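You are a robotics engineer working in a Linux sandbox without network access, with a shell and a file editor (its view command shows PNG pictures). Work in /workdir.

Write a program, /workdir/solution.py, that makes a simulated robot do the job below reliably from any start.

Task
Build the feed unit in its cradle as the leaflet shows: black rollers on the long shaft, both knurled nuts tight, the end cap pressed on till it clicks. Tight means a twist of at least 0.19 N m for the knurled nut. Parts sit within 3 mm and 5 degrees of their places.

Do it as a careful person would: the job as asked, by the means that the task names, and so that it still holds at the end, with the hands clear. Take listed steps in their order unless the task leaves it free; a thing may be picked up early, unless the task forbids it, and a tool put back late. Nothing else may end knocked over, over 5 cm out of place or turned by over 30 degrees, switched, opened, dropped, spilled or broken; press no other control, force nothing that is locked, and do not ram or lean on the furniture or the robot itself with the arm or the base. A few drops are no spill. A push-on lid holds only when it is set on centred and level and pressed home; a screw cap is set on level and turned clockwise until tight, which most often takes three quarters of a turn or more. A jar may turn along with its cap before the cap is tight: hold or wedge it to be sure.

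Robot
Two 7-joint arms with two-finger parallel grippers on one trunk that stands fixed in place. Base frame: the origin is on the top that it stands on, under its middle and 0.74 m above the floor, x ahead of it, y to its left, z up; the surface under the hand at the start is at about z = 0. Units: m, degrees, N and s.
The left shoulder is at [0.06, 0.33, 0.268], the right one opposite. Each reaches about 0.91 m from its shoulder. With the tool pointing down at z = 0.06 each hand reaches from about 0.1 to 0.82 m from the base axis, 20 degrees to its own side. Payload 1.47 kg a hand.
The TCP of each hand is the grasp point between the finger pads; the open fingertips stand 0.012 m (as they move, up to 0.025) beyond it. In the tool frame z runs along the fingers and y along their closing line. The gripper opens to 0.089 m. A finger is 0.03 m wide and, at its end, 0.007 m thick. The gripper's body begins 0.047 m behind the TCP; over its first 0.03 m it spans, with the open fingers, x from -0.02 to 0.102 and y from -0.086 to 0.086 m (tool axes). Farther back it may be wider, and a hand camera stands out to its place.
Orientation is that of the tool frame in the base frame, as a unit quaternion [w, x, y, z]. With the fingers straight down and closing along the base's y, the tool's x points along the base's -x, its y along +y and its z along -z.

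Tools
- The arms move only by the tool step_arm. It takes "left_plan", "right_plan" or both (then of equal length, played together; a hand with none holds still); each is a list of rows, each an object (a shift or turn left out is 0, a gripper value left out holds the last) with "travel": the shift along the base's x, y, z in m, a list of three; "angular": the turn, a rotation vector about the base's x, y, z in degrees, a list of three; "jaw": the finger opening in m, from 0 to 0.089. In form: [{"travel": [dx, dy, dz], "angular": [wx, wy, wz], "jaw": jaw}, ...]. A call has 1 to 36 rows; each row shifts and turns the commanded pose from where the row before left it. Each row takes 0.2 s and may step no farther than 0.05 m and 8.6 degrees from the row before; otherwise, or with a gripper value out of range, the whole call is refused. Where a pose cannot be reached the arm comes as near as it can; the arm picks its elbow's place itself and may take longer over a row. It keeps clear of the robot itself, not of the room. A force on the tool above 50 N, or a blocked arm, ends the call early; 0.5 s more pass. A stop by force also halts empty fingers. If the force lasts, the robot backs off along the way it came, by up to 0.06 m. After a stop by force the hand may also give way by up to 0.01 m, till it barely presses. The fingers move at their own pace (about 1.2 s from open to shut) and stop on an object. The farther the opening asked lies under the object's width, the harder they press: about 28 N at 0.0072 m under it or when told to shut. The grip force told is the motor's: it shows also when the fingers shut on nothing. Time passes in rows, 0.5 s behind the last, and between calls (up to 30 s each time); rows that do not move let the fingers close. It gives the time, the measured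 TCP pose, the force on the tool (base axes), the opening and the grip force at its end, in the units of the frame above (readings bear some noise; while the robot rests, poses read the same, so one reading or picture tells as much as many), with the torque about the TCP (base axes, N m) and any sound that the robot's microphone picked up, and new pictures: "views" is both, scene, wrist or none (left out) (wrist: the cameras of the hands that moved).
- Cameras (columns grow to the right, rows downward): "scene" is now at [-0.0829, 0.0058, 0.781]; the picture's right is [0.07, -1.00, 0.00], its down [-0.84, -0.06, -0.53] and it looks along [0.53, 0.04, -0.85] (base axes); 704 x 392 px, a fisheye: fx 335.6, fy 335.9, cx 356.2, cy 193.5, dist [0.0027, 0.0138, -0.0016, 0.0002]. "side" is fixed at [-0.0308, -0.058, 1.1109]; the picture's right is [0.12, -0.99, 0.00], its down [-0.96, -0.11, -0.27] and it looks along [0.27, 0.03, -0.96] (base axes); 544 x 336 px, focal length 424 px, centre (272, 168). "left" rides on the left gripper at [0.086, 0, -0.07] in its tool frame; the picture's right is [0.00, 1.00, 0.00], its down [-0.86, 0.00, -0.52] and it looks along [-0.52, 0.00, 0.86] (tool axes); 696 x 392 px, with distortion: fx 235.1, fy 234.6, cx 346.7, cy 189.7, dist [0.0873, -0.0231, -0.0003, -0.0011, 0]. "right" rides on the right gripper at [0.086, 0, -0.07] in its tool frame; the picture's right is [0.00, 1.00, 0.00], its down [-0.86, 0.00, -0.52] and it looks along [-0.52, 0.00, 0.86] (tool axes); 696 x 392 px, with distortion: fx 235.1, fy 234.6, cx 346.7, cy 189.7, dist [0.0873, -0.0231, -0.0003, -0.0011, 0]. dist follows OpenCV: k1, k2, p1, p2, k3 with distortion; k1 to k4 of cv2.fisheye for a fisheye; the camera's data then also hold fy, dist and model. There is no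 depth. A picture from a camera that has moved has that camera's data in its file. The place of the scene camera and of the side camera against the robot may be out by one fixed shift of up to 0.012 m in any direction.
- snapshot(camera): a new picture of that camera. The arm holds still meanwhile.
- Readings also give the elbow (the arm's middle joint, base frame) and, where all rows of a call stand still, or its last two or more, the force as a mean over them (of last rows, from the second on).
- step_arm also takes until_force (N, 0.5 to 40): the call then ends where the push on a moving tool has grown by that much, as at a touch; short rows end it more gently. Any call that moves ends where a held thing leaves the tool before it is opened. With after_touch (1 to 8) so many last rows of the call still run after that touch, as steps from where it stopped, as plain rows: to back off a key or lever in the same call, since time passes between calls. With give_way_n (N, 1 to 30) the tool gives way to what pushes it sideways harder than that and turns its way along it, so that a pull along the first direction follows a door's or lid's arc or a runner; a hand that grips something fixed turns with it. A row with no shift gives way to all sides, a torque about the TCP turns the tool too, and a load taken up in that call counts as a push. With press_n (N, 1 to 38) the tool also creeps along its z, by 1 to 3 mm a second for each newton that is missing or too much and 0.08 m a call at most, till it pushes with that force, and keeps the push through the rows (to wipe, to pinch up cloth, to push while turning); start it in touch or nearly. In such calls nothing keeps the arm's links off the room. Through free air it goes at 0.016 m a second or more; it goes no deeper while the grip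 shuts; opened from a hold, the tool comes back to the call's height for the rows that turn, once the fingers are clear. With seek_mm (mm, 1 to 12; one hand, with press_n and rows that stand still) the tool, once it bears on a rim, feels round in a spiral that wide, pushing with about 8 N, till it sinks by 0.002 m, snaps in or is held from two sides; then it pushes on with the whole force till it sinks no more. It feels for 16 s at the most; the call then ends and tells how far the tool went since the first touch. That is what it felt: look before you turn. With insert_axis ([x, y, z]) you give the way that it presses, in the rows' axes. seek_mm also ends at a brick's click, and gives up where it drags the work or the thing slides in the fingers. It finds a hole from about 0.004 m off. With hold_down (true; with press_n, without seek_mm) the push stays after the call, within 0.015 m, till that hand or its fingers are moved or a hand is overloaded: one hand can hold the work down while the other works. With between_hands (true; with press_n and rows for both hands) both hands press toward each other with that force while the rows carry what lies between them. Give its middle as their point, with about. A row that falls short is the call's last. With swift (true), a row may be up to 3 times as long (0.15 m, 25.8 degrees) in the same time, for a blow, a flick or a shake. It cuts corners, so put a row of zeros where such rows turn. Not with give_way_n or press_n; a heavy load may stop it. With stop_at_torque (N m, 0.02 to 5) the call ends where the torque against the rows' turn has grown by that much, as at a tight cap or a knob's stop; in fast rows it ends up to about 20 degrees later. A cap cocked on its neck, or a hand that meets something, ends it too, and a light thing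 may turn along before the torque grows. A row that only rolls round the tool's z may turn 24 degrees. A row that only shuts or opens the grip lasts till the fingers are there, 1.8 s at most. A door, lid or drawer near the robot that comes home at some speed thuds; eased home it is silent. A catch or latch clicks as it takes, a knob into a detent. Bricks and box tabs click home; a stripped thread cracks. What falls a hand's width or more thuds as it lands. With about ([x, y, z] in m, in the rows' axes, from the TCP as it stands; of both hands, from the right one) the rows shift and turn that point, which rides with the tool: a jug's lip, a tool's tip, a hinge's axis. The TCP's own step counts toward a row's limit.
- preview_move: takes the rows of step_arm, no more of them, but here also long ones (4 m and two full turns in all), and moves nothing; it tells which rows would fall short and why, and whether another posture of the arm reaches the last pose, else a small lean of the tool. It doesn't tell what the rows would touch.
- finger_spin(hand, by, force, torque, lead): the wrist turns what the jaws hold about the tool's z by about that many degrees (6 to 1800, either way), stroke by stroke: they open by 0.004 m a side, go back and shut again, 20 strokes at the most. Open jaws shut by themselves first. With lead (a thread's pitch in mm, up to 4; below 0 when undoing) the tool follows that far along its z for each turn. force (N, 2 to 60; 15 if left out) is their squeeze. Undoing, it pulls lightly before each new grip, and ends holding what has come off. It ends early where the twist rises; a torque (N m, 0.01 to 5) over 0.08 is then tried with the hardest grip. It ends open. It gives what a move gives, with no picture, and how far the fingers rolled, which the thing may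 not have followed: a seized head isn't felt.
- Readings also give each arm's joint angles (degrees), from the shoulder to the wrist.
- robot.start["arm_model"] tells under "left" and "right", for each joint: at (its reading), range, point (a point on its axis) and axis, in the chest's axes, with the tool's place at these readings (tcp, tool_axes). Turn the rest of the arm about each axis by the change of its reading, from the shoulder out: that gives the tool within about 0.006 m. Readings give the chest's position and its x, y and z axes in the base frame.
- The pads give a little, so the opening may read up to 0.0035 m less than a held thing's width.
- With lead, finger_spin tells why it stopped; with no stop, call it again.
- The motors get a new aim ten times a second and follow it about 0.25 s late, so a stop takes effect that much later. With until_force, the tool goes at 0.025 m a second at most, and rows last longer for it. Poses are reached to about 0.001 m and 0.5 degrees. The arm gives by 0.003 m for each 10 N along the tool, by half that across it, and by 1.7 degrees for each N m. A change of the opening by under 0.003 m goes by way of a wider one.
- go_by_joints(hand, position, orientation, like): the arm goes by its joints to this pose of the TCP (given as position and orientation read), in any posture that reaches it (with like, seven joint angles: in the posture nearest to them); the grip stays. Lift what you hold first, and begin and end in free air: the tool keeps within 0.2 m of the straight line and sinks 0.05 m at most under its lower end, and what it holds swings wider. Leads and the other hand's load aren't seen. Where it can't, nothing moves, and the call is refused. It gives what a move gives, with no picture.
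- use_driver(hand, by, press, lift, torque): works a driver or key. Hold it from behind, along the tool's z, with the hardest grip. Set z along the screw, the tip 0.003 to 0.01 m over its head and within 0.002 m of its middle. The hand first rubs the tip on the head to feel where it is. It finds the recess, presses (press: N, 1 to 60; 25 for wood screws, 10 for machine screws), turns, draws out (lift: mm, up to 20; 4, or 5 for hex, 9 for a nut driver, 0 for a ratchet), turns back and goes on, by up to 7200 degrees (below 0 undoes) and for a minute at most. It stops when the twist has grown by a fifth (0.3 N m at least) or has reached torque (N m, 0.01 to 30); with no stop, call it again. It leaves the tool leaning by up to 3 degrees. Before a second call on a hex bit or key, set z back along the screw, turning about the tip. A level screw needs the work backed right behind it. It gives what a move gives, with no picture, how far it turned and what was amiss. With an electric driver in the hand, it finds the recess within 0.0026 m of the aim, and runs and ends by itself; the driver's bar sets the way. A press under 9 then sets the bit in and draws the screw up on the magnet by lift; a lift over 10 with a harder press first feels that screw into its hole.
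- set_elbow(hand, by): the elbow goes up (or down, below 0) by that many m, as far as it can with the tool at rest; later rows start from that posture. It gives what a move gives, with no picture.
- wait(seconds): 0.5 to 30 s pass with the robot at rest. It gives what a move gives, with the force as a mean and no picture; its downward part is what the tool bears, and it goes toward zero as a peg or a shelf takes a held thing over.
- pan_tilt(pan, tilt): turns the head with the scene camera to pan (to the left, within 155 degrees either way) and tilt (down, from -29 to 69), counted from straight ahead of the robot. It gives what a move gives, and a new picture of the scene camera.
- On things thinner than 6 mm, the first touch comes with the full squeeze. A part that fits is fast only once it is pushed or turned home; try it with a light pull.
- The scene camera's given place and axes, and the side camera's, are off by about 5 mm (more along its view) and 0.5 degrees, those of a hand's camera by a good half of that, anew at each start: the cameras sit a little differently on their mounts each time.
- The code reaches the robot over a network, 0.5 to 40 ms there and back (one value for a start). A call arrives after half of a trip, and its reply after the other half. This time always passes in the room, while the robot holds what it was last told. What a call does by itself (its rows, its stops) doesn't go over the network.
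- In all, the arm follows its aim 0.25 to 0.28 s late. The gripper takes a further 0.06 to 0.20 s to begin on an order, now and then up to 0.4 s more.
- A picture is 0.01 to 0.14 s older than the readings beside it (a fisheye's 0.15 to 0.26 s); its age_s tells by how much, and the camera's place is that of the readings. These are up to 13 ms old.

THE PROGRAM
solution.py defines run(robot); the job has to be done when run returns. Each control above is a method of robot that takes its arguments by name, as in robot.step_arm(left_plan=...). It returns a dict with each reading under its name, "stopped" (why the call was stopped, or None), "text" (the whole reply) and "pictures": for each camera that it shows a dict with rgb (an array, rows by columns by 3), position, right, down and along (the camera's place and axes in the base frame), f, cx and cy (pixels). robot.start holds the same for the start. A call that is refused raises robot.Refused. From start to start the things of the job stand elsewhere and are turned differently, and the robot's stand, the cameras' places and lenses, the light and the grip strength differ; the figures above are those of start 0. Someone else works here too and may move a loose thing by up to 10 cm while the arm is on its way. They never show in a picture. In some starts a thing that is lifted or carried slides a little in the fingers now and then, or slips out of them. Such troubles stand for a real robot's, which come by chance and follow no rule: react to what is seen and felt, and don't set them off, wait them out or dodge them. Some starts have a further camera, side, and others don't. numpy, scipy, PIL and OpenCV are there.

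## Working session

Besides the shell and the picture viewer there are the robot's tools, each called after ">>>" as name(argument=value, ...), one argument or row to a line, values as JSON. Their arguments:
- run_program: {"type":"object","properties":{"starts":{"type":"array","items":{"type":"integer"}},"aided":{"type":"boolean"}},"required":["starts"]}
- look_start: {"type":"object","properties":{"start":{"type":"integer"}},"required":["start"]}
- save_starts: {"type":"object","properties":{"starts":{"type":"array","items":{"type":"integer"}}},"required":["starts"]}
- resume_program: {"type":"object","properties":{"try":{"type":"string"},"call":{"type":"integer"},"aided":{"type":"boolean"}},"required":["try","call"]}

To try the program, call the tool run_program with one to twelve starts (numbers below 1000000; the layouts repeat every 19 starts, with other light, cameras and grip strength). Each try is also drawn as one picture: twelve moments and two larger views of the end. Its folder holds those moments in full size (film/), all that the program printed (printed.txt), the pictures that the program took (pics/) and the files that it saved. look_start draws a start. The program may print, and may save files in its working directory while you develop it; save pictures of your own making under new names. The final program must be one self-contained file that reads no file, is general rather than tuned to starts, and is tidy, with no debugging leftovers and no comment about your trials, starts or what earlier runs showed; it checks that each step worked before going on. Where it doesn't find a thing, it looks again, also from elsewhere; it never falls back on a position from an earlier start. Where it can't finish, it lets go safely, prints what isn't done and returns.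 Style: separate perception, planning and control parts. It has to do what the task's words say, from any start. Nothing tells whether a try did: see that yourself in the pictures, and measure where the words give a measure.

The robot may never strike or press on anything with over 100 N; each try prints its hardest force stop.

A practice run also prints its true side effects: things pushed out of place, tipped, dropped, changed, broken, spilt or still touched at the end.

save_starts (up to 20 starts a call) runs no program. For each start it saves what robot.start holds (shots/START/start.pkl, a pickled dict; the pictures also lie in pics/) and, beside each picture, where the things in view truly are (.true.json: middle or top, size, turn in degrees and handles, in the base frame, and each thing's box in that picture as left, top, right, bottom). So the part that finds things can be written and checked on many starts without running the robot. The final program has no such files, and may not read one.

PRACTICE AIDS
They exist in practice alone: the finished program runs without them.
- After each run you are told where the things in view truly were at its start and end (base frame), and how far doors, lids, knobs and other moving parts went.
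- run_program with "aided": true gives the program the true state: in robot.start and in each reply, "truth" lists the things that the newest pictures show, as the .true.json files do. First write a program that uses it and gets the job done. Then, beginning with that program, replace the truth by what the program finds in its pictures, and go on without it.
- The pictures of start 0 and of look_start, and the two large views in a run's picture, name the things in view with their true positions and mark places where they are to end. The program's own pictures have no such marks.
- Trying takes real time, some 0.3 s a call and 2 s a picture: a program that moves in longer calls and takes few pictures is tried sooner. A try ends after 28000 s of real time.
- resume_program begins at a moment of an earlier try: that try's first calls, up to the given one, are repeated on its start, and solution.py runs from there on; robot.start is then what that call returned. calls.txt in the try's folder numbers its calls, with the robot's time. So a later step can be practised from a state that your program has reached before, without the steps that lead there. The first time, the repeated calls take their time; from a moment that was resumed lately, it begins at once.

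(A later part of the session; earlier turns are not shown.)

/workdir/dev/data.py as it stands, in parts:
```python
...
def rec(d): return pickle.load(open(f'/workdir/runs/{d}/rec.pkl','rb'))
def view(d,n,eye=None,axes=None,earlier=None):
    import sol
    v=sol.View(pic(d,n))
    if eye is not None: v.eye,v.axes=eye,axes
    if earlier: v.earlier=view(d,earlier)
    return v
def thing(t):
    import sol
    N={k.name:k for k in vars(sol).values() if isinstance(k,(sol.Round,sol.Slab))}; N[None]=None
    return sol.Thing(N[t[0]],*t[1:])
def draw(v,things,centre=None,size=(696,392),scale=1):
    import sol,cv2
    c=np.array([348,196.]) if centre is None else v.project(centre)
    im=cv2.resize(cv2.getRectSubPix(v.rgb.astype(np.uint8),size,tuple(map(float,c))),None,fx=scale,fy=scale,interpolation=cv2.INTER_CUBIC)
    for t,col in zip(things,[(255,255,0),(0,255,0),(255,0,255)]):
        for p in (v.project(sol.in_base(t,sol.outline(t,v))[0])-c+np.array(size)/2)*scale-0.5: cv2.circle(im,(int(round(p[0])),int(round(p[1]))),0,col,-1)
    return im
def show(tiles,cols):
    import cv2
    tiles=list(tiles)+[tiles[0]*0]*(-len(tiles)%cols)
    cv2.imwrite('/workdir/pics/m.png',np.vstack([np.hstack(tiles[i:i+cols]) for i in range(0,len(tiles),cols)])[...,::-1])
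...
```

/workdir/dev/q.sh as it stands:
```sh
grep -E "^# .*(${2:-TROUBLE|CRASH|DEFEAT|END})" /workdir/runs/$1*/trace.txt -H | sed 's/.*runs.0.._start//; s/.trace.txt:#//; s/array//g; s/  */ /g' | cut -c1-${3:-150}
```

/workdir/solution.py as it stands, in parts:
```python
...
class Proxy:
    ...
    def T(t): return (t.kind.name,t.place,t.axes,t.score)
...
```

>>> run_program(
  starts=[38,41,43,46,50,53],
  aided=true,
)

```text
start 38: the program ran to its end; ended at 647 s after 348 calls; force stops 0; side effects: none; picture: runs/023_start38/film.png
truly, at the start (base frame, m): lower frame middle [0.474, 0.236, 0.054], turned -87.0 degrees; top plate middle [0.466, -0.138, 0.005], turned -88.0 degrees; flanged bush middle [0.247, 0.241, 0.009], turned 103.0 degrees; flanged bush middle [0.129, 0.006, 0.009], turned -19.0 degrees; flanged bush middle [0.189, 0.032, 0.009], turned 157.0 degrees; flanged bush middle [0.238, -0.087, 0.009], turned 41.0 degrees; long drive shaft middle [0.392, 0.274, 0.068], turned -90.0 degrees; short idler shaft middle [0.392, 0.226, 0.056], turned -90.0 degrees; rubber roller middle [0.167, -0.089, 0.01], turned -126.0 degrees; spacer sleeve middle [0.396, -0.123, 0.006], turned -153.0 degrees; rubber roller middle [0.189, -0.293, 0.01], turned -40.0 degrees; spacer sleeve middle [0.345, -0.281, 0.006], turned -91.0 degrees; nylon roller middle [0.426, 0.073, 0.01], turned -117.0 degrees; spacer sleeve middle [0.401, -0.345, 0.006], turned -88.0 degrees; nylon roller middle [0.487, 0.005, 0.01], turned -79.0 degrees; belt pulley middle [0.333, -0.225, 0.007], turned -39.0 degrees
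truly, at the end (base frame, m): lower frame middle [0.387, 0.075, 0.062], turned -84.0 degrees; top plate middle [0.466, -0.138, 0.005], turned -88.0 degrees; flanged bush middle [0.247, 0.241, 0.009], turned 103.0 degrees; flanged bush middle [0.129, 0.006, 0.009], turned -19.0 degrees; flanged bush middle [0.189, 0.032, 0.009], turned 156.0 degrees; flanged bush middle [0.239, -0.089, 0.009], turned 43.0 degrees; long drive shaft middle [0.392, 0.274, 0.068], turned -90.0 degrees; short idler shaft middle [0.392, 0.226, 0.056], turned -90.0 degrees; spacer sleeve middle [0.252, -0.271, 0.006], turned -40.0 degrees; rubber roller middle [0.167, -0.089, 0.01], turned -126.0 degrees; rubber roller middle [0.189, -0.293, 0.01], turned -40.0 degrees; nylon roller middle [0.438, 0.073, 0.01], turned -115.0 degrees; spacer sleeve middle [0.401, -0.345, 0.006], turned -88.0 degrees; nylon roller middle [0.488, 0.005, 0.01], turned -79.0 degrees; belt pulley middle [0.333, -0.225, 0.007], turned -39.0 degrees; knurled nut middle [0.388, 0.142, 0.008], turned 122.0 degrees

start 41: the program ran to its end; ended at 724 s after 504 calls; force stops 0; side effects: none; picture: runs/023_start41/film.png
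truly, at the start (base frame, m): lower frame middle [0.193, -0.342, 0.054], turned -78.0 degrees; top plate middle [0.399, -0.496, 0.005], turned 173.0 degrees; flanged bush middle [0.435, -0.327, 0.009], turned -124.0 degrees; flanged bush middle [0.305, -0.04, 0.009], turned -13.0 degrees; flanged bush middle [0.447, -0.232, 0.009], turned -114.0 degrees; flanged bush middle [0.443, -0.171, 0.009], turned 63.0 degrees; long drive shaft middle [0.392, -0.026, 0.068], turned -90.0 degrees; short idler shaft middle [0.392, -0.074, 0.056], turned -90.0 degrees; spacer sleeve middle [0.252, -0.581, 0.006], turned 40.0 degrees; rubber roller middle [0.162, -0.507, 0.01], turned -157.0 degrees; spacer sleeve middle [0.257, -0.249, 0.006], turned -99.0 degrees; rubber roller middle [0.27, -0.528, 0.01], turned 110.0 degrees; spacer sleeve middle [0.135, -0.615, 0.006], turned -127.0 degrees; nylon roller middle [0.466, -0.598, 0.01], turned -3.0 degrees; spacer sleeve middle [0.473, -0.423, 0.006], turned -145.0 degrees; nylon roller middle [0.407, -0.417, 0.01], turned 105.0 degrees
truly, at the end (base frame, m): lower frame middle [0.323, -0.325, 0.062], turned 90.0 degrees; top plate middle [0.323, -0.325, 0.1], turned -90.0 degrees; flanged bush middle [0.435, -0.327, 0.009], turned -124.0 degrees; flanged bush middle [0.305, -0.04, 0.009], turned -13.0 degrees; flanged bush middle [0.447, -0.232, 0.009], turned -114.0 degrees; flanged bush middle [0.443, -0.171, 0.009], turned 63.0 degrees; long drive shaft middle [0.392, -0.026, 0.068], turned -90.0 degrees; short idler shaft middle [0.392, -0.074, 0.056], turned -90.0 degrees; spacer sleeve middle [0.252, -0.581, 0.006], turned 40.0 degrees; rubber roller middle [0.162, -0.507, 0.01], turned -157.0 degrees; spacer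 sleeve middle [0.257, -0.249, 0.006], turned -99.0 degrees; rubber roller middle [0.27, -0.528, 0.01], turned 111.0 degrees; spacer sleeve middle [0.135, -0.615, 0.006], turned -127.0 degrees; nylon roller middle [0.466, -0.598, 0.01], turned -3.0 degrees; spacer sleeve middle [0.473, -0.423, 0.006], turned -145.0 degrees; nylon roller middle [0.424, -0.432, 0.01], turned 116.0 degrees

start 43: the program ran to its end; ended at 854 s after 510 calls; force stops 0; side effects: none; picture: runs/023_start43/film.png
truly, at the start (base frame, m): lower frame middle [0.464, -0.231, 0.054], turned -79.0 degrees; top plate middle [0.475, -0.434, 0.005], turned -84.0 degrees; flanged bush middle [0.415, -0.432, 0.009], turned -39.0 degrees; flanged bush middle [0.186, -0.367, 0.009], turned 49.0 degrees; flanged bush middle [0.357, -0.12, 0.009], turned -135.0 degrees; flanged bush middle [0.397, -0.324, 0.009], turned -42.0 degrees; long drive shaft middle [0.392, -0.026, 0.068], turned -90.0 degrees; short idler shaft middle [0.392, -0.074, 0.056], turned -90.0 degrees; spacer sleeve middle [0.343, -0.19, 0.006], turned 2.0 degrees; rubber roller middle [0.421, -0.606, 0.01], turned -29.0 degrees; spacer sleeve middle [0.246, -0.668, 0.006], turned 145.0 degrees; rubber roller middle [0.148, -0.466, 0.01], turned 110.0 degrees; spacer sleeve middle [0.225, -0.354, 0.006], turned 5.0 degrees; nylon roller middle [0.385, -0.553, 0.01], turned 9.0 degrees; spacer sleeve middle [0.197, -0.435, 0.006], turned -134.0 degrees; nylon roller middle [0.283, -0.472, 0.01], turned 138.0 degrees
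truly, at the end (base frame, m): lower frame middle [0.322, -0.325, 0.062], turned -90.0 degrees; top plate middle [0.323, -0.325, 0.1], turned -90.0 degrees; flanged bush middle [0.415, -0.432, 0.009], turned -39.0 degrees; flanged bush middle [0.186, -0.367, 0.009], turned 49.0 degrees; flanged bush middle [0.357, -0.12, 0.009], turned -135.0 degrees; flanged bush middle [0.397, -0.324, 0.009], turned -42.0 degrees; long drive shaft middle [0.392, -0.026, 0.068], turned -90.0 degrees; short idler shaft middle [0.392, -0.074, 0.056], turned -90.0 degrees; spacer sleeve middle [0.343, -0.19, 0.006], turned 2.0 degrees; rubber roller middle [0.421, -0.606, 0.01], turned -29.0 degrees; spacer sleeve middle [0.246, -0.668, 0.006], turned 145.0 degrees; rubber roller middle [0.148, -0.466, 0.01], turned 110.0 degrees; spacer sleeve middle [0.216, -0.351, 0.006], turned 2.0 degrees; nylon roller middle [0.385, -0.553, 0.01], turned 9.0 degrees; spacer sleeve middle [0.197, -0.435, 0.006], turned -134.0 degrees; nylon roller middle [0.284, -0.474, 0.01], turned 138.0 degrees

start 46: the program ran to its end; ended at 788 s after 477 calls; force stops 0; side effects: none; picture: runs/023_start46/film.png
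truly, at the start (base frame, m): lower frame middle [0.475, 0.106, 0.054], turned -78.0 degrees; top plate middle [0.463, -0.075, 0.005], turned -90.0 degrees; flanged bush middle [0.203, 0.001, 0.009], turned 143.0 degrees; flanged bush middle [0.238, 0.303, 0.009], turned -169.0 degrees; flanged bush middle [0.222, 0.064, 0.009], turned -111.0 degrees; flanged bush middle [0.35, 0.207, 0.009], turned 127.0 degrees; long drive shaft middle [0.392, 0.274, 0.068], turned -90.0 degrees; short idler shaft middle [0.392, 0.226, 0.056], turned -90.0 degrees; spacer sleeve middle [0.404, -0.003, 0.006], turned 87.0 degrees; rubber roller middle [0.459, -0.2, 0.01], turned 124.0 degrees; spacer sleeve middle [0.231, -0.254, 0.006], turned 127.0 degrees; rubber roller middle [0.459, -0.317, 0.01], turned 178.0 degrees; spacer sleeve middle [0.138, -0.164, 0.006], turned 41.0 degrees; nylon roller middle [0.157, -0.289, 0.01], turned -9.0 degrees; spacer sleeve middle [0.444, -0.265, 0.006], turned -89.0 degrees; nylon roller middle [0.356, -0.161, 0.01], turned 176.0 degrees
truly, at the end (base frame, m): lower frame middle [0.184, 0.094, 0.054], turned -80.0 degrees; top plate middle [0.463, -0.075, 0.005], turned -90.0 degrees; flanged bush middle [0.203, 0.001, 0.009], turned 143.0 degrees; flanged bush middle [0.238, 0.303, 0.009], turned -169.0 degrees; flanged bush middle [0.223, 0.064, 0.009], turned -111.0 degrees; flanged bush middle [0.35, 0.207, 0.009], turned 127.0 degrees; long drive shaft middle [0.392, 0.274, 0.068], turned -90.0 degrees; short idler shaft middle [0.392, 0.226, 0.056], turned -90.0 degrees; spacer sleeve middle [0.404, -0.003, 0.006], turned 87.0 degrees; rubber roller middle [0.459, -0.2, 0.01], turned 124.0 degrees; spacer sleeve middle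 [0.231, -0.254, 0.006], turned 127.0 degrees; rubber roller middle [0.459, -0.317, 0.01], turned 178.0 degrees; spacer sleeve middle [0.138, -0.164, 0.006], turned 41.0 degrees; nylon roller middle [0.157, -0.289, 0.01], turned -9.0 degrees; spacer sleeve middle [0.444, -0.265, 0.006], turned -89.0 degrees; nylon roller middle [0.356, -0.161, 0.01], turned 176.0 degrees

start 50: the program ran to its end; ended at 634 s after 449 calls; force stops 0; side effects: none; picture: runs/023_start50/film.png
truly, at the start (base frame, m): lower frame middle [0.425, 0.155, 0.054], turned -76.0 degrees; top plate middle [0.421, -0.072, 0.005], turned 95.0 degrees; flanged bush middle [0.158, 0.084, 0.009], turned 120.0 degrees; flanged bush middle [0.187, -0.044, 0.009], turned -179.0 degrees; flanged bush middle [0.299, 0.264, 0.009], turned -104.0 degrees; flanged bush middle [0.141, -0.04, 0.009], turned -6.0 degrees; long drive shaft middle [0.342, 0.224, 0.068], turned -90.0 degrees; short idler shaft middle [0.342, 0.176, 0.056], turned -90.0 degrees; spacer sleeve middle [0.372, -0.196, 0.006], turned 129.0 degrees; rubber roller middle [0.335, -0.255, 0.01], turned -39.0 degrees; spacer sleeve middle [0.319, -0.385, 0.006], turned -87.0 degrees; rubber roller middle [0.335, -0.013, 0.01], turned 137.0 degrees; spacer sleeve middle [0.073, -0.089, 0.006], turned 1.0 degrees; nylon roller middle [0.335, 0.047, 0.01], turned 61.0 degrees; spacer sleeve middle [0.45, -0.215, 0.006], turned -70.0 degrees; nylon roller middle [0.191, -0.199, 0.01], turned -28.0 degrees
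truly, at the end (base frame, m): lower frame middle [0.272, -0.075, 0.062], turned -90.0 degrees; top plate middle [0.272, -0.074, 0.1], turned 90.0 degrees; flanged bush middle [0.158, 0.084, 0.009], turned 120.0 degrees; flanged bush middle [0.187, -0.044, 0.009], turned -179.0 degrees; flanged bush middle [0.299, 0.264, 0.009], turned -104.0 degrees; flanged bush middle [0.141, -0.04, 0.009], turned -6.0 degrees; long drive shaft middle [0.342, 0.224, 0.068], turned -90.0 degrees; short idler shaft middle [0.342, 0.176, 0.056], turned -90.0 degrees; spacer sleeve middle [0.372, -0.196, 0.006], turned 129.0 degrees; rubber roller middle [0.335, -0.255, 0.01], turned -39.0 degrees; spacer sleeve middle [0.319, -0.385, 0.006], turned -87.0 degrees; rubber roller middle [0.337, -0.006, 0.01], turned 142.0 degrees; spacer sleeve middle [0.073, -0.089, 0.006], turned 1.0 degrees; nylon roller middle [0.336, 0.046, 0.01], turned 61.0 degrees; spacer sleeve middle [0.45, -0.215, 0.006], turned -70.0 degrees; nylon roller middle [0.191, -0.199, 0.01], turned -28.0 degrees

start 53: the program ran to its end; ended at 1207 s after 683 calls; force stops 0; side effects: none; picture: runs/023_start53/film.png
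truly, at the start (base frame, m): lower frame middle [0.412, 0.154, 0.054], turned -108.0 degrees; top plate middle [0.402, -0.324, 0.005], turned -91.0 degrees; flanged bush middle [0.199, 0.019, 0.009], turned 18.0 degrees; flanged bush middle [0.122, 0.014, 0.009], turned 68.0 degrees; flanged bush middle [0.298, 0.288, 0.009], turned 126.0 degrees; flanged bush middle [0.378, 0.024, 0.009], turned 167.0 degrees; long drive shaft middle [0.342, 0.224, 0.068], turned -90.0 degrees; short idler shaft middle [0.342, 0.176, 0.056], turned -90.0 degrees; rubber roller middle [0.327, -0.209, 0.01], turned 169.0 degrees; rubber roller middle [0.174, -0.134, 0.01], turned 151.0 degrees; nylon roller middle [0.217, -0.302, 0.01], turned 19.0 degrees; nylon roller middle [0.271, -0.367, 0.01], turned -129.0 degrees; belt pulley middle [0.343, -0.06, 0.007], turned 75.0 degrees; knurled nut middle [0.411, -0.024, 0.007], turned 153.0 degrees; knurled nut middle [0.403, -0.104, 0.007], turned -153.0 degrees; end cap middle [0.443, -0.216, 0.007], turned 15.0 degrees
truly, at the end (base frame, m): lower frame middle [0.352, 0.013, 0.054], turned 128.0 degrees; top plate middle [0.402, -0.324, 0.005], turned -91.0 degrees; flanged bush middle [0.199, 0.019, 0.009], turned 18.0 degrees; flanged bush middle [0.122, 0.014, 0.009], turned 68.0 degrees; flanged bush middle [0.298, 0.288, 0.009], turned 126.0 degrees; flanged bush middle [0.388, 0.034, 0.009], turned 144.0 degrees; long drive shaft middle [0.342, 0.224, 0.068], turned -90.0 degrees; short idler shaft middle [0.342, 0.176, 0.056], turned -95.0 degrees; rubber roller middle [0.327, -0.209, 0.01], turned 169.0 degrees; spacer sleeve middle [0.212, -0.256, 0.006], turned -121.0 degrees; rubber roller middle [0.174, -0.134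, 0.01], turned 151.0 degrees; nylon roller middle [0.217, -0.302, 0.01], turned 19.0 degrees; spacer sleeve middle [0.162, -0.034, 0.006], turned 131.0 degrees; nylon roller middle [0.271, -0.367, 0.01], turned -129.0 degrees; belt pulley middle [0.342, -0.061, 0.007], turned 75.0 degrees; knurled nut middle [0.425, -0.014, 0.007], turned 143.0 degrees
```

```bash
cd /workdir; sh dev/q.sh 023 "(TAKE . (low|top))|EXAM|DROP|TROUBLE|DEFEAT|REACH|PREVIEW|REFUSED|CRASH|END" 150
```

```text
38 83 TAKE 0 lower frame left fit cost 1.1 [474. 236. 0.] lean 0 tilt 0 0 roll 285 323 t 100.4
38 97 DROP lower frame 9 16
38 99 TROUBLE the lower frame slipped out of the fingers
38 154 EXAM lower frame [386. 84. 15.] 0.38 -> [385. 85. 15.] lean 6 score 0.47 true [ 0.1 -0.7 -1. 7. ]
38 154 TAKE 0 lower frame right aside cost 1.2 [385. 86. 9.] lean 6 tilt 6 0 roll 45 37 t 225.6
38 166 TROUBLE the right hand did not get to [0.39 0.07 0.03] (stopped in row 1 (right hand): the force on the tool changed by as much as was asked; t
38 166 TAKE 0 lower frame left aside cost 1.3 [385. 86. 9.] lean 6 tilt 6 0 roll 134 145 t 252.0
38 181 TROUBLE the left hand did not get to [0.39 0.07 0.03] (stopped in row 1 (left hand): the force on the tool changed by as much as was asked; the
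38 181 TAKE 0 lower frame left aside cost 1.2 [385. 86. 9.] lean 6 tilt -4 -10 roll 313 324 t 282.5
38 193 TROUBLE the left hand did not get to [0.39 0.09 0.04] (stopped in row 1 (left hand): the force on the tool changed by as much as was asked; the
38 193 TAKE 0 lower frame right aside cost 1.3 [385. 86. 9.] lean 6 tilt -4 -10 roll 224 217 t 309.2
38 208 TROUBLE the right hand did not get to [0.38 0.09 0.04] (stopped in row 1 (right hand): the force on the tool changed by as much as was asked; t
38 208 TAKE 0 lower frame right aside cost 2.2 [385. 86. 9.] lean 6 tilt 14 8 roll 44 36 t 345.3
38 225 TROUBLE the right hand did not get to [ 0.22 -0. 0.04] (stopped in row 1 (right hand): the force on the tool changed by as much as was asked; t
38 242 EXAM lower frame [384. 86. 15.] 0.35 -> [384. 85. 15.] lean 6 score 0.47 true [ 0.2 -0.2 -1. 6. ]
38 242 TAKE 0 lower frame right aside cost 2.2 [384. 85. 9.] lean 6 tilt -4 -10 roll 224 217 t 414.8
38 257 TROUBLE the right hand did not get to [ 0.22 -0.01 0.04] (stopped in row 1 (right hand): the force on the tool changed by as much as was asked;
38 274 EXAM lower frame [386. 84. 17.] 0.41 -> [386. 83. 15.] lean 6 score 0.46 true [ 0.7 0.1 -1. 6. ]
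38 274 TAKE 0 lower frame right aside cost 2.2 [386. 84. 8.] lean 6 tilt -4 -10 roll 224 235 t 485.6
38 294 TROUBLE the right hand did not get to [0.46 0.07 0.04] (stopped in row 1 (right hand): the force on the tool changed by as much as was asked; t
38 312 EXAM lower frame [386. 83. 19.] 0.37 -> [387. 82. 15.] lean 6 score 0.47 true [ 0.5 -0.5 -0.7 6. ]
38 312 TAKE 0 lower frame right aside cost 2.2 [387. 82. 8.] lean 6 tilt 14 8 roll 45 55 t 560.2
38 329 TROUBLE the right hand did not get to [0.46 0.08 0.04] (stopped in row 1 (right hand): the force on the tool changed by as much as was asked; t
38 346 EXAM lower frame [386. 82. 14.] 0.34 -> [386. 81. 15.] lean 6 score 0.47 true [ 0. -0.6 -0.8 6. ]
38 346 DEFEAT the lower frame could not be fitted
38 348 END 0 647.2 real 858 cpu 239
41 65 TAKE 0 lower frame right aside cost 2.3 [ 192. -342. 0.] lean 0 tilt -20 -20 roll 38 37 t 81.8
41 82 DROP lower frame 5 13
41 84 TROUBLE the lower frame slipped out of the fingers
41 REACH [-174. 62. 132. 117. -44. 108. 46.] row 1
41 146 EXAM lower frame [ 220. -457. 6.] 0.61 -> [ 221. -456. 6.] lean 0 score 0.57 true [ 0.3 -0.6 -0.5 0. ]
41 146 TAKE 0 lower frame right aside cost 1.7 [ 221. -456. 0.] lean 0 tilt 0 0 roll 232 280 t 215.4
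41 164 TAKE 0 lower frame right fit cost 1.2 [ 342. -585. 0.] lean 0 tilt 0 0 roll 192 267 t 247.2
41 196 TAKE 1 top plate right fit cost 0.4 [ 399. -495. 0.] lean 0 tilt 0 0 roll 199 269 t 287.8
41 205 TROUBLE the top plate is no longer where it was
41 REACH [-175. 60. 131. 117. -44. 107. 45.] row 1
41 265 EXAM top plate [ 326. -469. 5.] 0.82 -> [ 326. -469. 5.] lean 1 score 0.54 true [-0.3 -0.5 -0.5 0. ]
41 265 TAKE 1 top plate right fit cost 0.8 [ 326. -469. 0.] lean 0 tilt 0 0 roll 200 267 t 391.0
41 281 DROP top plate 10 19
41 283 TROUBLE the top plate slipped out of the fingers
41 REACH [-175. 61. 132. 117. -44. 108. 46.] row 1
41 350 EXAM top plate [ 362. -444. 5.] 0.41 -> [ 360. -445. 11.] lean 15 score 0.53 true [ 1. -0.1 -0.1 165. ]
41 350 TAKE 1 top plate right aside cost 0.6 [ 359. -444. 6.] lean 15 tilt 0 0 roll 79 84 t 509.5
41 372 TROUBLE the right hand did not get to [ 0.4 -0.48 0.04] (stopped in row 1 (right hand): the force on the tool changed by as much as was asked; 
41 389 EXAM top plate [ 360. -444. 15.] 0.81 -> [ 359. -444. 12.] lean 16 score 0.54 true [ -0.4 -1.1 -0.5 164. ]
41 389 TAKE 1 top plate right aside cost 0.5 [ 358. -443. 6.] lean 16 tilt 0 0 roll 79 44 t 566.8
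41 419 EXAM top plate [ 404. -481. 5.] 0.79 -> [ 403. -481. 5.] lean 0 score 0.52 true [ 0.2 -0.5 -0.4 180. ]
41 419 TAKE 1 top plate right fit cost 0.4 [ 403. -481. 0.] lean 0 tilt 0 0 roll 224 269 t 612.7
41 504 END 2 724.1 real 788 cpu 67
43 REACH [-175. 60. 131. 116. -43. 107. 45.] row 1
43 71 TAKE 0 lower frame right fit cost 1.0 [ 465. -230. 0.] lean 0 tilt 0 0 roll 266 267 t 101.2
43 88 DROP lower frame 3 10
43 90 TROUBLE the lower frame slipped out of the fingers
43 REACH [-174. 61. 131. 116. -44. 108. 46.] row 1
43 148 EXAM lower frame [ 437. -259. 6.] 0.52 -> [ 437. -258. 5.] lean 2 score 0.28 true [-0.1 1.9 0.4 0. ]
43 148 TAKE 0 lower frame right fit cost 1.0 [ 437. -258. 0.] lean 0 tilt 0 0 roll 266 267 t 229.6
43 181 TAKE 1 top plate right fit cost 0.4 [ 475. -434. 0.] lean 0 tilt 0 0 roll 111 89 t 284.7
43 196 DROP top plate 15 16
43 198 TROUBLE the top plate slipped out of the fingers
43 260 EXAM top plate [ 287. -288. 96.] 0.19 -> [ 294. -315. 73.] lean 83 score 0.23 true [ 25. -10.7 44.8 16. ]
43 260 TAKE 1 top plate right aside cost 1.7 [ 299. -315. 73.] lean 83 tilt 20 -20 roll 230 239 t 409.9
43 269 TROUBLE the top plate is no longer where it was
43 322 EXAM top plate [ 287. -296. 95.] 0.20 -> [ 307. -319. 86.] lean 58 score 0.12 true [11.6 -7.1 32.3 16. ]
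43 334 EXAM top plate [ 316. -334. 111.] 0.15 -> [ 320. -326. 117.] lean 16 score 0.34 true [-1.1 -0.3 0.5 16. ]
43 334 TAKE 1 top plate right aside cost 0.6 [ 321. -326. 113.] lean 16 tilt 2 0 roll 271 280 t 556.6
43 353 TROUBLE the fingers did not shut properly on the top plate
43 407 EXAM top plate [ 231. -377. 9.] 0.14 -> [ 244. -347. 12.] lean 20 score 0.44 true [ -0.7 0.4 1. 158. ]
43 407 TAKE 1 top plate right aside cost 2.9 [ 242. -347. 8.] lean 20 tilt 22 24 roll 84 67 t 687.4
43 429 TROUBLE the right hand did not get to [ 0.23 -0.52 0.04] (stopped in row 1 (right hand): the force on the tool changed by as much as was asked;
43 448 EXAM top plate [ 244. -347. 14.] 0.64 -> [ 243. -348. 13.] lean 21 score 0.55 true [ 0.2 -0.4 0.1 159. ]
43 448 TAKE 1 top plate right aside cost 2.8 [ 241. -347. 8.] lean 21 tilt 22 24 roll 85 82 t 756.2
43 477 EXAM top plate [ 322. -526. 5.] 0.77 -> [ 321. -526. 5.] lean 0 score 0.52 true [ -0.2 0.2 -0.2 180. ]
43 477 TAKE 1 top plate right fit cost 0.4 [ 321. -526. 0.] lean 0 tilt 0 0 roll 77 89 t 800.1
43 510 END 2 854.0 real 1088 cpu 313
46 83 TAKE 0 lower frame left fit cost 1.1 [476. 106. 0.] lean 0 tilt 0 0 roll 310 323 t 102.6
46 99 DROP lower frame 4 12
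46 101 TROUBLE the lower frame slipped out of the fingers
46 156 EXAM lower frame [438. 71. 6.] 0.38 -> [438. 71. 11.] lean 4 score 0.34 true [ 0.5 0.1 -0.4 4. ]
46 156 TAKE 0 lower frame right aside cost 1.2 [438. 70. 5.] lean 4 tilt -4 0 roll 51 37 t 208.0
46 172 TROUBLE the right hand did not get to [ 0.22 -0.01 0.04] (stopped in row 1 (right hand): the force on the tool changed by as much as was asked;
46 189 EXAM lower frame [439. 71. 11.] 0.35 -> [439. 70. 12.] lean 4 score 0.50 true [ 0.8 -0.3 -1. 4. ]
46 189 TAKE 0 lower frame right aside cost 1.3 [439. 70. 5.] lean 4 tilt -4 0 roll 52 42 t 268.9
46 207 TROUBLE the right hand did not get to [ 0.22 -0.07 0.04] (stopped in row 1 (right hand): the force on the tool changed by as much as was asked;
46 224 EXAM lower frame [438. 69. 11.] 0.39 -> [437. 68. 12.] lean 4 score 0.49 true [ 0.1 0.2 -0.7 4. ]
46 224 TAKE 0 lower frame right aside cost 1.2 [438. 68. 5.] lean 4 tilt -4 0 roll 52 47 t 332.7
46 240 TROUBLE the right hand did not get to [0.18 0.09 0.04] (stopped in row 1 (right hand): the force on the tool changed by as much as was asked; t
46 257 EXAM lower frame [438. 69. 13.] 0.38 -> [438. 68. 12.] lean 4 score 0.49 true [ 0.3 0.5 -0.7 4. ]
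46 257 TAKE 0 lower frame right aside cost 1.3 [438. 68. 5.] lean 4 tilt -4 0 roll 52 196 t 391.4
46 275 TROUBLE the right hand did not get to [0.22 0. 0.04] (stopped in row 1 (right hand): the force on the tool changed by as much as was asked; the
46 292 EXAM lower frame [440. 68. 11.] 0.35 -> [440. 67. 12.] lean 4 score 0.51 true [ 0.9 0.6 -1. 4. ]
46 292 TAKE 0 lower frame left aside cost 1.3 [440. 67. 5.] lean 4 tilt -4 0 roll 133 145 t 455.7
46 312 TROUBLE the left hand did not get to [ 0.22 -0.01 0.04] (stopped in row 1 (left hand): the force on the tool changed by as much as was asked; t
46 329 EXAM lower frame [440. 67. 11.] 0.40 -> [440. 66. 12.] lean 4 score 0.50 true [-0.4 0.3 -1.2 4. ]
46 329 TAKE 0 lower frame left aside cost 1.2 [440. 66. 6.] lean 4 tilt -4 0 roll 133 148 t 527.9
46 344 TROUBLE the left hand did not get to [ 0.22 -0.07 0.04] (stopped in row 1 (left hand): the force on the tool changed by as much as was asked; t
46 361 EXAM lower frame [438. 64. 12.] 0.38 -> [440. 63. 12.] lean 4 score 0.49 true [-0.6 0. -0.9 4. ]
46 361 TAKE 0 lower frame left aside cost 1.3 [440. 62. 6.] lean 4 tilt -4 0 roll 133 324 t 585.8
46 377 TROUBLE the left hand did not get to [0.22 0. 0.04] (stopped in row 1 (left hand): the force on the tool changed by as much as was asked; the c
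46 394 EXAM lower frame [440. 63. 11.] 0.38 -> [441. 63. 12.] lean 4 score 0.49 true [-0.4 -0.1 -0.9 4. ]
46 394 TAKE 0 lower frame left aside cost 1.3 [441. 62. 5.] lean 4 tilt -4 0 roll 133 163 t 649.1
46 423 EXAM lower frame [182. 94. 6.] 0.37 -> [182. 93. 6.] lean 0 score 0.56 true [-0.2 0.6 -0.5 0. ]
46 423 TAKE 0 lower frame left fit cost 1.1 [182. 93. 0.] lean 0 tilt 8 8 roll 163 144 t 707.6
46 469 TROUBLE it does not sit home
46 474 DEFEAT the lower frame could not be fitted
46 477 END 0 788.2 real 908 cpu 127
50 85 TAKE 0 lower frame left fit cost 1.2 [426. 154. 0.] lean 0 tilt 0 0 roll 130 153 t 102.4
50 102 DROP lower frame 5 16
50 104 TROUBLE the lower frame slipped out of the fingers
50 159 EXAM lower frame [386. 90. 6.] 0.50 -> [386. 91. 6.] lean 1 score 0.45 true [ 0.3 -0.3 -0.6 0. ]
50 159 TAKE 0 lower frame right fit cost 1.1 [386. 91. 0.] lean 0 tilt 0 0 roll 220 219 t 211.9
50 238 TAKE 1 top plate right fit cost 0.4 [422. -72. 0.] lean 0 tilt 0 0 roll 240 220 t 318.2
50 250 DROP top plate 13 16
50 252 TROUBLE the top plate slipped out of the fingers
50 328 EXAM top plate [355. -71. 5.] 0.40 -> [355. -71. 9.] lean 5 score 0.55 true [ -0.2 0.5 -0.3 175. ]
50 328 TAKE 1 top plate left aside cost 0.5 [355. -71. 4.] lean 5 tilt -2 0 roll 121 180 t 440.4
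50 344 TROUBLE the left hand did not get to [0.37 0.07 0.04] (stopped in row 1 (left hand): the force on the tool changed by as much as was asked; the
50 361 EXAM top plate [355. -70. 9.] 0.80 -> [356. -71. 10.] lean 5 score 0.48 true [ -0.7 -0.3 -0.6 175. ]
50 361 TAKE 1 top plate left aside cost 0.5 [355. -71. 4.] lean 5 tilt -2 0 roll 121 132 t 496.1
50 390 EXAM top plate [373. -74. 6.] 0.81 -> [374. -75. 5.] lean 0 score 0.47 true [ -0.7 -0.2 -0.2 180. ]
50 390 TAKE 1 top plate left fit cost 0.4 [374. -75. 0.] lean 0 tilt 0 0 roll 132 152 t 544.1
50 449 END 2 634.0 real 717 cpu 52
53 84 TAKE 0 lower frame left fit cost 1.2 [413. 154. 0.] lean 0 tilt 0 0 roll 278 153 t 103.5
53 97 DROP lower frame 17 23
53 99 TROUBLE the lower frame slipped out of the fingers
53 172 EXAM lower frame [345. 6. 11.] 0.38 -> [345. 6. 12.] lean 12 score 0.41 true [ 0.3 0.7 -1.7 12. ]
53 172 TAKE 0 lower frame left aside cost 0.7 [344. 5. 5.] lean 12 tilt 0 -10 roll 88 40 t 263.1
53 188 TROUBLE the fingers did not shut properly on the lower frame
53 245 EXAM lower frame [345. 7. 10.] 0.39 -> [345. 6. 12.] lean 12 score 0.41 true [ 0.2 0.7 -1.8 12. ]
53 245 TAKE 0 lower frame left aside cost 0.7 [344. 5. 5.] lean 12 tilt 0 -10 roll 89 52 t 398.4
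53 263 TROUBLE the fingers did not shut properly on the lower frame
53 319 EXAM lower frame [345. 6. 11.] 0.38 -> [345. 6. 11.] lean 12 score 0.41 true [ 0.3 0.6 -1.6 12. ]
53 319 TAKE 0 lower frame right aside cost 0.6 [344. 5. 5.] lean 12 tilt 0 15 roll 160 89 t 538.8
53 331 TROUBLE the fingers did not shut properly on the lower frame
53 388 EXAM lower frame [345. 6. 10.] 0.39 -> [345. 7. 11.] lean 12 score 0.50 true [ 0.1 -0. -1.2 12. ]
53 388 TAKE 0 lower frame left aside cost 0.6 [344. 6. 5.] lean 12 tilt 0 15 roll 268 220 t 668.8
53 402 TROUBLE the fingers did not shut properly on the lower frame
53 457 EXAM lower frame [345. 7. 11.] 0.39 -> [345. 6. 12.] lean 12 score 0.41 true [ 0.1 0.5 -1.7 12. ]
53 457 TAKE 0 lower frame right aside cost 0.6 [344. 6. 5.] lean 12 tilt 0 15 roll 176 153 t 796.9
53 473 TROUBLE the fingers did not shut properly on the lower frame
53 529 EXAM lower frame [345. 7. 11.] 0.40 -> [345. 7. 11.] lean 12 score 0.51 true [ 0.2 -0.3 -1.2 12. ]
53 529 TAKE 0 lower frame left aside cost 0.6 [344. 6. 5.] lean 12 tilt 0 15 roll 268 231 t 929.5
53 541 TROUBLE the fingers did not shut properly on the lower frame
53 596 EXAM lower frame [345. 7. 10.] 0.38 -> [345. 6. 12.] lean 12 score 0.41 true [ 0.2 0.7 -1.8 12. ]
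53 596 TAKE 0 lower frame right aside cost 1.1 [344. 5. 5.] lean 12 tilt 0 0 roll 259 229 t 1058.3
53 612 TROUBLE the fingers did not shut properly on the lower frame
53 668 EXAM lower frame [352. 13. 6.] 0.57 -> [352. 13. 6.] lean 0 score 0.44 true [ 0.5 -0. -0.4 0. ]
53 668 TAKE 0 lower frame left fit cost 1.1 [352. 13. 0.] lean 0 tilt 0 0 roll 175 153 t 1177.4
53 680 TROUBLE the left hand did not get to [0.35 0.01 0.03] (stopped in row 1 (left hand): the force on the tool changed by as much as was asked; the
53 680 DEFEAT the lower frame could not be fitted
53 683 END 0 1207.3 real 1808 cpu 768
```

```bash
cd /workdir; f(){ awk -v a=$2 -v b=$3 '{n=($1=="#")?$2:$1} n>=a&&n<=b' runs/$1/trace.txt | sed 's/the force on the tool changed.*/FORCE/; s/  */ /g' | cut -c1-${4:-130}; echo; }; declare -f f > dev/f.sh; f 023_start46 156 178; f 023_start53 180 188; f 023_start38 160 166; f 023_start46 423 472
```

```text
156 snapshot {'camera': 'right'}
# 156 EXAM lower frame [438. 71. 6.] 0.38 -> [438. 71. 11.] lean 4 score 0.34 true [ 0.5 0.1 -0.4 4. ]
# 156 TAKE 0 lower frame right aside cost 1.2 [438. 70. 5.] lean 4 tilt -4 0 roll 51 37 t 208.0
158 227.4 step r 33 [439.4 67.3 209.5] [0.4, -0.6, -0.2] 0.0885 
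160 snapshot {'camera': 'right'}
162 230.3 step r 5 [440.5 64.1 151.4] [0.0, -0.4, 0.7] 0.0521 
163 234.7 step r 3 {'until_force': 6} [438.2 67.5 54. ] [0.3, -0.1, 0.0] 0.0521 
165 snapshot {'camera': 'right'}
# 165 SEEN take lower frame [-0.4 0.3 0. ] 0.35 true [ 0.1 0.1 -0.3 4. ]
166 236.6 step r 1 [438.6 66.5 54.2] [-0.9, -0.3, -0.4] 0.0521 
167 238.0 step r 1 {'until_force': 6} [439.1 66.5 32.1] [-0.5, 0.0, 0.4] 0.0521 
168 239.7 step r 1 [439. 66.3 32. ] [0.2, 0.5, -0.5] 0.044 
170 243.2 step r 14 [222.1 -9.7 51.3] [0.6, 0.1, -2.9] 0.044 
171 244.4 step r 1 {'until_force': 6} [222.4 -11.2 44.4] [-0.8, -0.8, -3.1] 0.044 FORCE
172 245.3 step r 1 {'until_force': 6} [222.6 -10.7 44.4] [-0.9, -1.1, -2.3] 0.044 FORCE
# 172 TROUBLE the right hand did not get to [ 0.22 -0.01 0.04] (stopped in row 1 (right hand): FORCE
174 248.8 step r 14 [438.1 65.2 56.7] [0.1, -1.1, -3.9] 0.044 
175 250.0 step r 1 {'until_force': 6} [438. 65.6 40.9] [-0.3, -0.4, -4.8] 0.044 
176 252.9 step r 11 {'until_force': 2.8} [439.6 66. 32.2] [0.0, 0.7, -3.5] 0.044 FORCE
177 253.9 step r 1 [439.8 66.2 32.4] [0.0, 0.1, -0.4] 0.0522 

180 288.5 step l 5 [298.4 45.5 148.2] [-0.8, 0.7, 0.4] 0.0209 
181 290.9 step l 1 {'until_force': 6} [295.9 47. 101.9] [0.3, -1.3, -0.2] 0.0203 
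183 snapshot {'camera': 'left'}
# 183 SEEN take lower frame [0.3 0.2 0. ] 0.71 true [-0. -0.1 -0.5 12. ]
184 292.8 step l 1 [297.2 46.3 101.5] [0.1, 0.5, -0.7] 0.0203 
185 294.2 step l 1 {'until_force': 6} [297.9 46.9 79.6] [0.2, -0.4, -0.7] 0.0203 
186 294.9 step l 1 [297.9 45.6 80.1] [-0.2, 0.4, 0.1] 0.0203 
187 296.1 step l 1 [297.8 45.6 80. ] [0.1, 0.5, -0.2] 0.0 
188 297.4 step l 1 [297.8 45.6 80. ] [0.0, 0.4, 0.9] 0.02 
# 188 TROUBLE the fingers did not shut properly on the lower frame
# 188 SEARCH ['lower frame']

160 243.3 step r 5 [387.9 74.6 150.7] [0.5, -0.3, 1.4] 0.052 
161 247.5 step r 2 {'until_force': 6} [389.1 75.3 55.4] [0.6, 0.5, 0.3] 0.052 
163 snapshot {'camera': 'right'}
# 163 SEEN take lower frame [-0. 0.5 0. ] 0.40 true [-0.1 -0.5 -0.2 7. ]
164 249.3 step r 1 [385.7 74.5 58.7] [-0.4, -0.3, -0.1] 0.052 
165 250.9 step r 1 {'until_force': 6} [386.7 75.3 44. ] [1.1, 0.0, 0.3] 0.052 FORCE
166 252.0 step r 1 {'until_force': 6} [385.8 75.5 43.9] [0.4, -0.7, 0.0] 0.052 FORCE
# 166 TROUBLE the right hand did not get to [0.39 0.07 0.03] (stopped in row 1 (right hand): FORCE
# 166 SEARCH []
# 166 TAKE 0 lower frame left aside cost 1.3 [385. 86. 9.] lean 6 tilt 6 0 roll 134 145 t 252.0

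423 snapshot {'camera': 'left'}
# 423 EXAM lower frame [182. 94. 6.] 0.37 -> [182. 93. 6.] lean 0 score 0.56 true [-0.2 0.6 -0.5 0. ]
# 423 TAKE 0 lower frame left fit cost 1.1 [182. 93. 0.] lean 0 tilt 8 8 roll 163 144 t 707.6
425 718.1 step l 20 [180.9 93. 209.1] [0.4, 0.0, -0.2] 0.0887 
427 snapshot {'camera': 'left'}
429 720.8 step l 5 [183.3 95.2 150.3] [0.1, 0.2, 0.1] 0.0517 
430 725.5 step l 3 {'until_force': 6} [180.7 95.5 49. ] [0.0, -0.5, 0.2] 0.0517 
432 snapshot {'camera': 'left'}
# 432 SEEN take lower frame [-0.5 0.5 0. ] 0.33 true [-0.3 0.5 0. 0. ]
433 727.4 step l 1 [181.2 94. 47.1] [0.1, 0.6, -0.7] 0.0517 
434 728.1 step l 1 [181.9 95.3 47.3] [-0.1, -0.6, -0.3] 0.0517 
435 729.5 step l 1 {'until_force': 6} [181.8 96.1 27.5] [-0.6, -0.5, -0.4] 0.0517 
436 730.2 step l 1 [181.9 96.1 27.7] [1.0, 0.0, 0.5] 0.0517 
437 731.0 step l 1 [182. 95.1 26.6] [-0.4, 0.0, 0.0] 0.0517 
438 731.7 step l 1 [181.1 94.9 27.9] [-0.8, -0.5, 0.3] 0.0518 
439 732.5 step l 1 [182.1 95.1 27.6] [0.0, 0.5, 0.3] 0.0517 
440 733.2 step l 1 [181.9 95.2 27.5] [-0.9, -0.4, -0.6] 0.0517 
441 735.0 step l 1 [181.9 95.2 27.5] [0.7, 0.7, 0.2] 0.0445 
443 737.9 step l 11 [321.5 -23.1 73.3] [0.7, -0.1, -3.3] 0.0445 
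445 snapshot {'camera': 'left'}
# 445 SEEN fit lower frame [ 0.3 -0.2 0. ] 0.26 true [-0.4 -0.9 0.2 0. ]
446 740.4 step l 1 {'until_force': 6} [322. -24.9 50.5] [1.0, -0.1, -2.8] 0.0445 
447 741.2 step l 1 [321.6 -23.5 47.4] [0.0, 0.0, -3.2] 0.0445 
448 741.9 step l 1 [323. -24.4 46.3] [0.0, -0.3, -3.0] 0.0445 
449 742.7 step l 1 [321.7 -24.2 47.2] [-0.1, -0.6, -2.8] 0.0445 
450 743.5 step l 1 [321.9 -24. 45.9] [0.0, -0.3, -3.0] 0.0445 
451 744.2 step l 1 [322.7 -23.5 47.2] [-0.1, -0.6, -3.2] 0.0445 
452 745.1 step l 1 [321.9 -24.5 46.8] [-0.3, -0.4, -3.1] 0.0445 
453 747.2 step l 12 {'until_force': 2.8} [322.1 -24.9 41.7] [0.0, -0.2, -3.8] 0.0445 FORCE
# 453 DOWN [-0.01 -0.88 14.2 ] True
454 749.5 step l 9 {'press_n': 2.8} [322. -24. 38.7] [-0.3, 2.9, -2.3] 0.0445 
# 454 STIR [-0.11 0.02 11.2 ]
455 750.7 step l 5 {'until_force': 2.8} [321.9 -24.2 38.6] [-1.0, 1.5, -1.9] 0.0445 FORCE
# 455 DOWN [-0.21 -0.26 11.1 ] True
456 753.1 step l 9 {'press_n': 2.8} [322.3 -24.9 38.9] [-0.1, 3.7, -1.0] 0.0445 
# 456 STIR [ 0.19 -0.88 11.4 ]
457 754.2 step l 5 {'until_force': 6} [322.1 -25.5 38.9] [-0.2, -0.1, -2.7] 0.0445 FORCE
# 457 DOWN [-0.01 -1.56 11.4 ] True
458 756.6 step l 9 {'press_n': 2.8} [322.3 -25.9 38.9] [-0.4, -0.4, -2.3] 0.0445 
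# 458 STIR [ 0.19 -1.88 11.4 ]
459 757.7 step l 5 {'until_force': 6} [322.2 -25.7 38.9] [-0.4, -0.8, -2.8] 0.0445 FORCE
# 459 DOWN [ 0.09 -1.68 11.4 ] True
460 760.0 step l 9 {'press_n': 2.8} [322. -24.8 38.9] [-0.7, 2.0, -1.6] 0.0445 
# 460 STIR [-0.15 -0.74 11.4 ]
461 761.3 step l 5 {'until_force': 6} [322. -25.9 39. ] [-1.3, -0.5, -3.7] 0.0445 FORCE
# 461 DOWN [-0.11 -1.96 11.5 ] True
462 762.5 step l 1 [322.1 -26. 39.1] [-0.7, -1.3, -0.4] 0.0528 
463 763.4 step l 1 [322.6 -24.7 57.5] [-0.5, 0.2, 0.4] 0.0528 
464 764.5 step l 1 [322.7 -24.8 57.5] [-0.2, -0.6, -0.3] 0.0366 
465 767.1 step l 16 {'until_force': 6} [322.2 -25.9 50.1] [-0.4, 0.3, 0.8] 0.0366 FORCE
# 465 DOWN [322.2 -25.9 50.1] True
466 767.9 step l 1 [321.6 -25.5 57.6] [0.4, 0.3, -0.5] 0.0366 
467 769.0 step l 1 [321.6 -25.7 57.7] [1.3, -0.3, -0.2] 0.0527 
468 770.3 step l 1 {'until_force': 6} [322.1 -26.4 38.4] [-0.3, 1.4, -0.6] 0.0527 
469 772.0 step l 1 [322.1 -26.4 38.4] [-0.4, 0.1, -0.3] 0.0438 
# 469 TROUBLE it does not sit home
471 774.9 step l 11 [180.9 94.5 52.9] [0.2, 0.4, -3.9] 0.0438 
472 776.1 step l 1 {'until_force': 6} [181.7 95. 36.4] [0.7, -0.1, -3.1] 0.0438 
```

```bash
cd /workdir/dev; python - <<'E'
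from sol import *
from data import *
d='023_start53'; R=rec(d); T=[]
for r in R:
    if r['who']=='take' and r['n']>175 and len(T)<4:
        T.append(draw(view(d,r['n'],*r['eye']),[thing(r['seen'])]))
show(T,2)
E
cd ..; bash -c '. dev/f.sh; f 023_start53 258 263; f 023_start53 328 331; f 023_start53 606 612'
```

```text
258 432.2 step l 1 [370.9 -48.7 100.3] [-0.3, 0.5, -0.1] 0.0199 
259 433.6 step l 1 {'until_force': 6} [372.3 -48.5 80.3] [-0.8, 0.4, -0.5] 0.0199 
260 434.3 step l 1 [372.2 -48.5 80.2] [-0.1, 0.0, 0.0] 0.0199 
261 435.1 step l 1 [371. -48.1 80.1] [0.3, -0.7, 0.1] 0.0199 
262 436.2 step l 1 [371. -48.1 81.1] [-0.6, 0.2, 0.1] 0.0 
263 437.4 step l 1 [371. -48.1 81.1] [-0.3, 0.1, 0.2] 0.0199 
# 263 TROUBLE the fingers did not shut properly on the lower frame
# 263 SEARCH ['lower frame']

328 snapshot {'camera': 'right'}
# 328 SEEN take lower frame [-0.3 -0.2 0. ] 0.63 true [ 0.1 0.7 -0.5 12. ]
329 569.5 step r 1 {'until_force': 6} [297.4 45.1 79.8] [0.7, 0.3, 0.4] 0.02 
330 570.6 step r 1 [297.4 45.2 79.9] [0.5, -0.9, 0.0] 0.0001 
331 571.8 step r 1 [297.4 45.2 79.8] [0.3, 0.2, 0.0] 0.02 
# 331 TROUBLE the fingers did not shut properly on the lower frame
# 331 SEARCH ['lower frame']

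606 1095.5 step r 1 {'until_force': 6} [346.6 -1.7 33.5] [0.8, -0.6, 3.8] 0.0518 
607 1096.3 step r 1 [345.3 -2. 28.8] [-0.1, 0.3, 1.1] 0.0514 
608 1097.1 step r 1 [344.5 -1.6 29.2] [0.6, -0.2, 0.5] 0.0514 
609 1097.8 step r 1 [346.6 -1.1 30.4] [-0.6, 0.7, 0.0] 0.0514 
610 1098.6 step r 1 [345.1 -1.7 30.2] [0.2, -0.4, 0.1] 0.0514 
611 1100.5 step r 1 [346.1 -0.2 36.7] [-3.9, -2.6, 14.7] 0.0284 
612 1102.8 step r 1 [346.4 -0.2 39.8] [-0.8, -0.2, -0.6] 0.0522 
# 612 TROUBLE the fingers did not shut properly on the lower frame
# 612 SEARCH ['lower frame']
```

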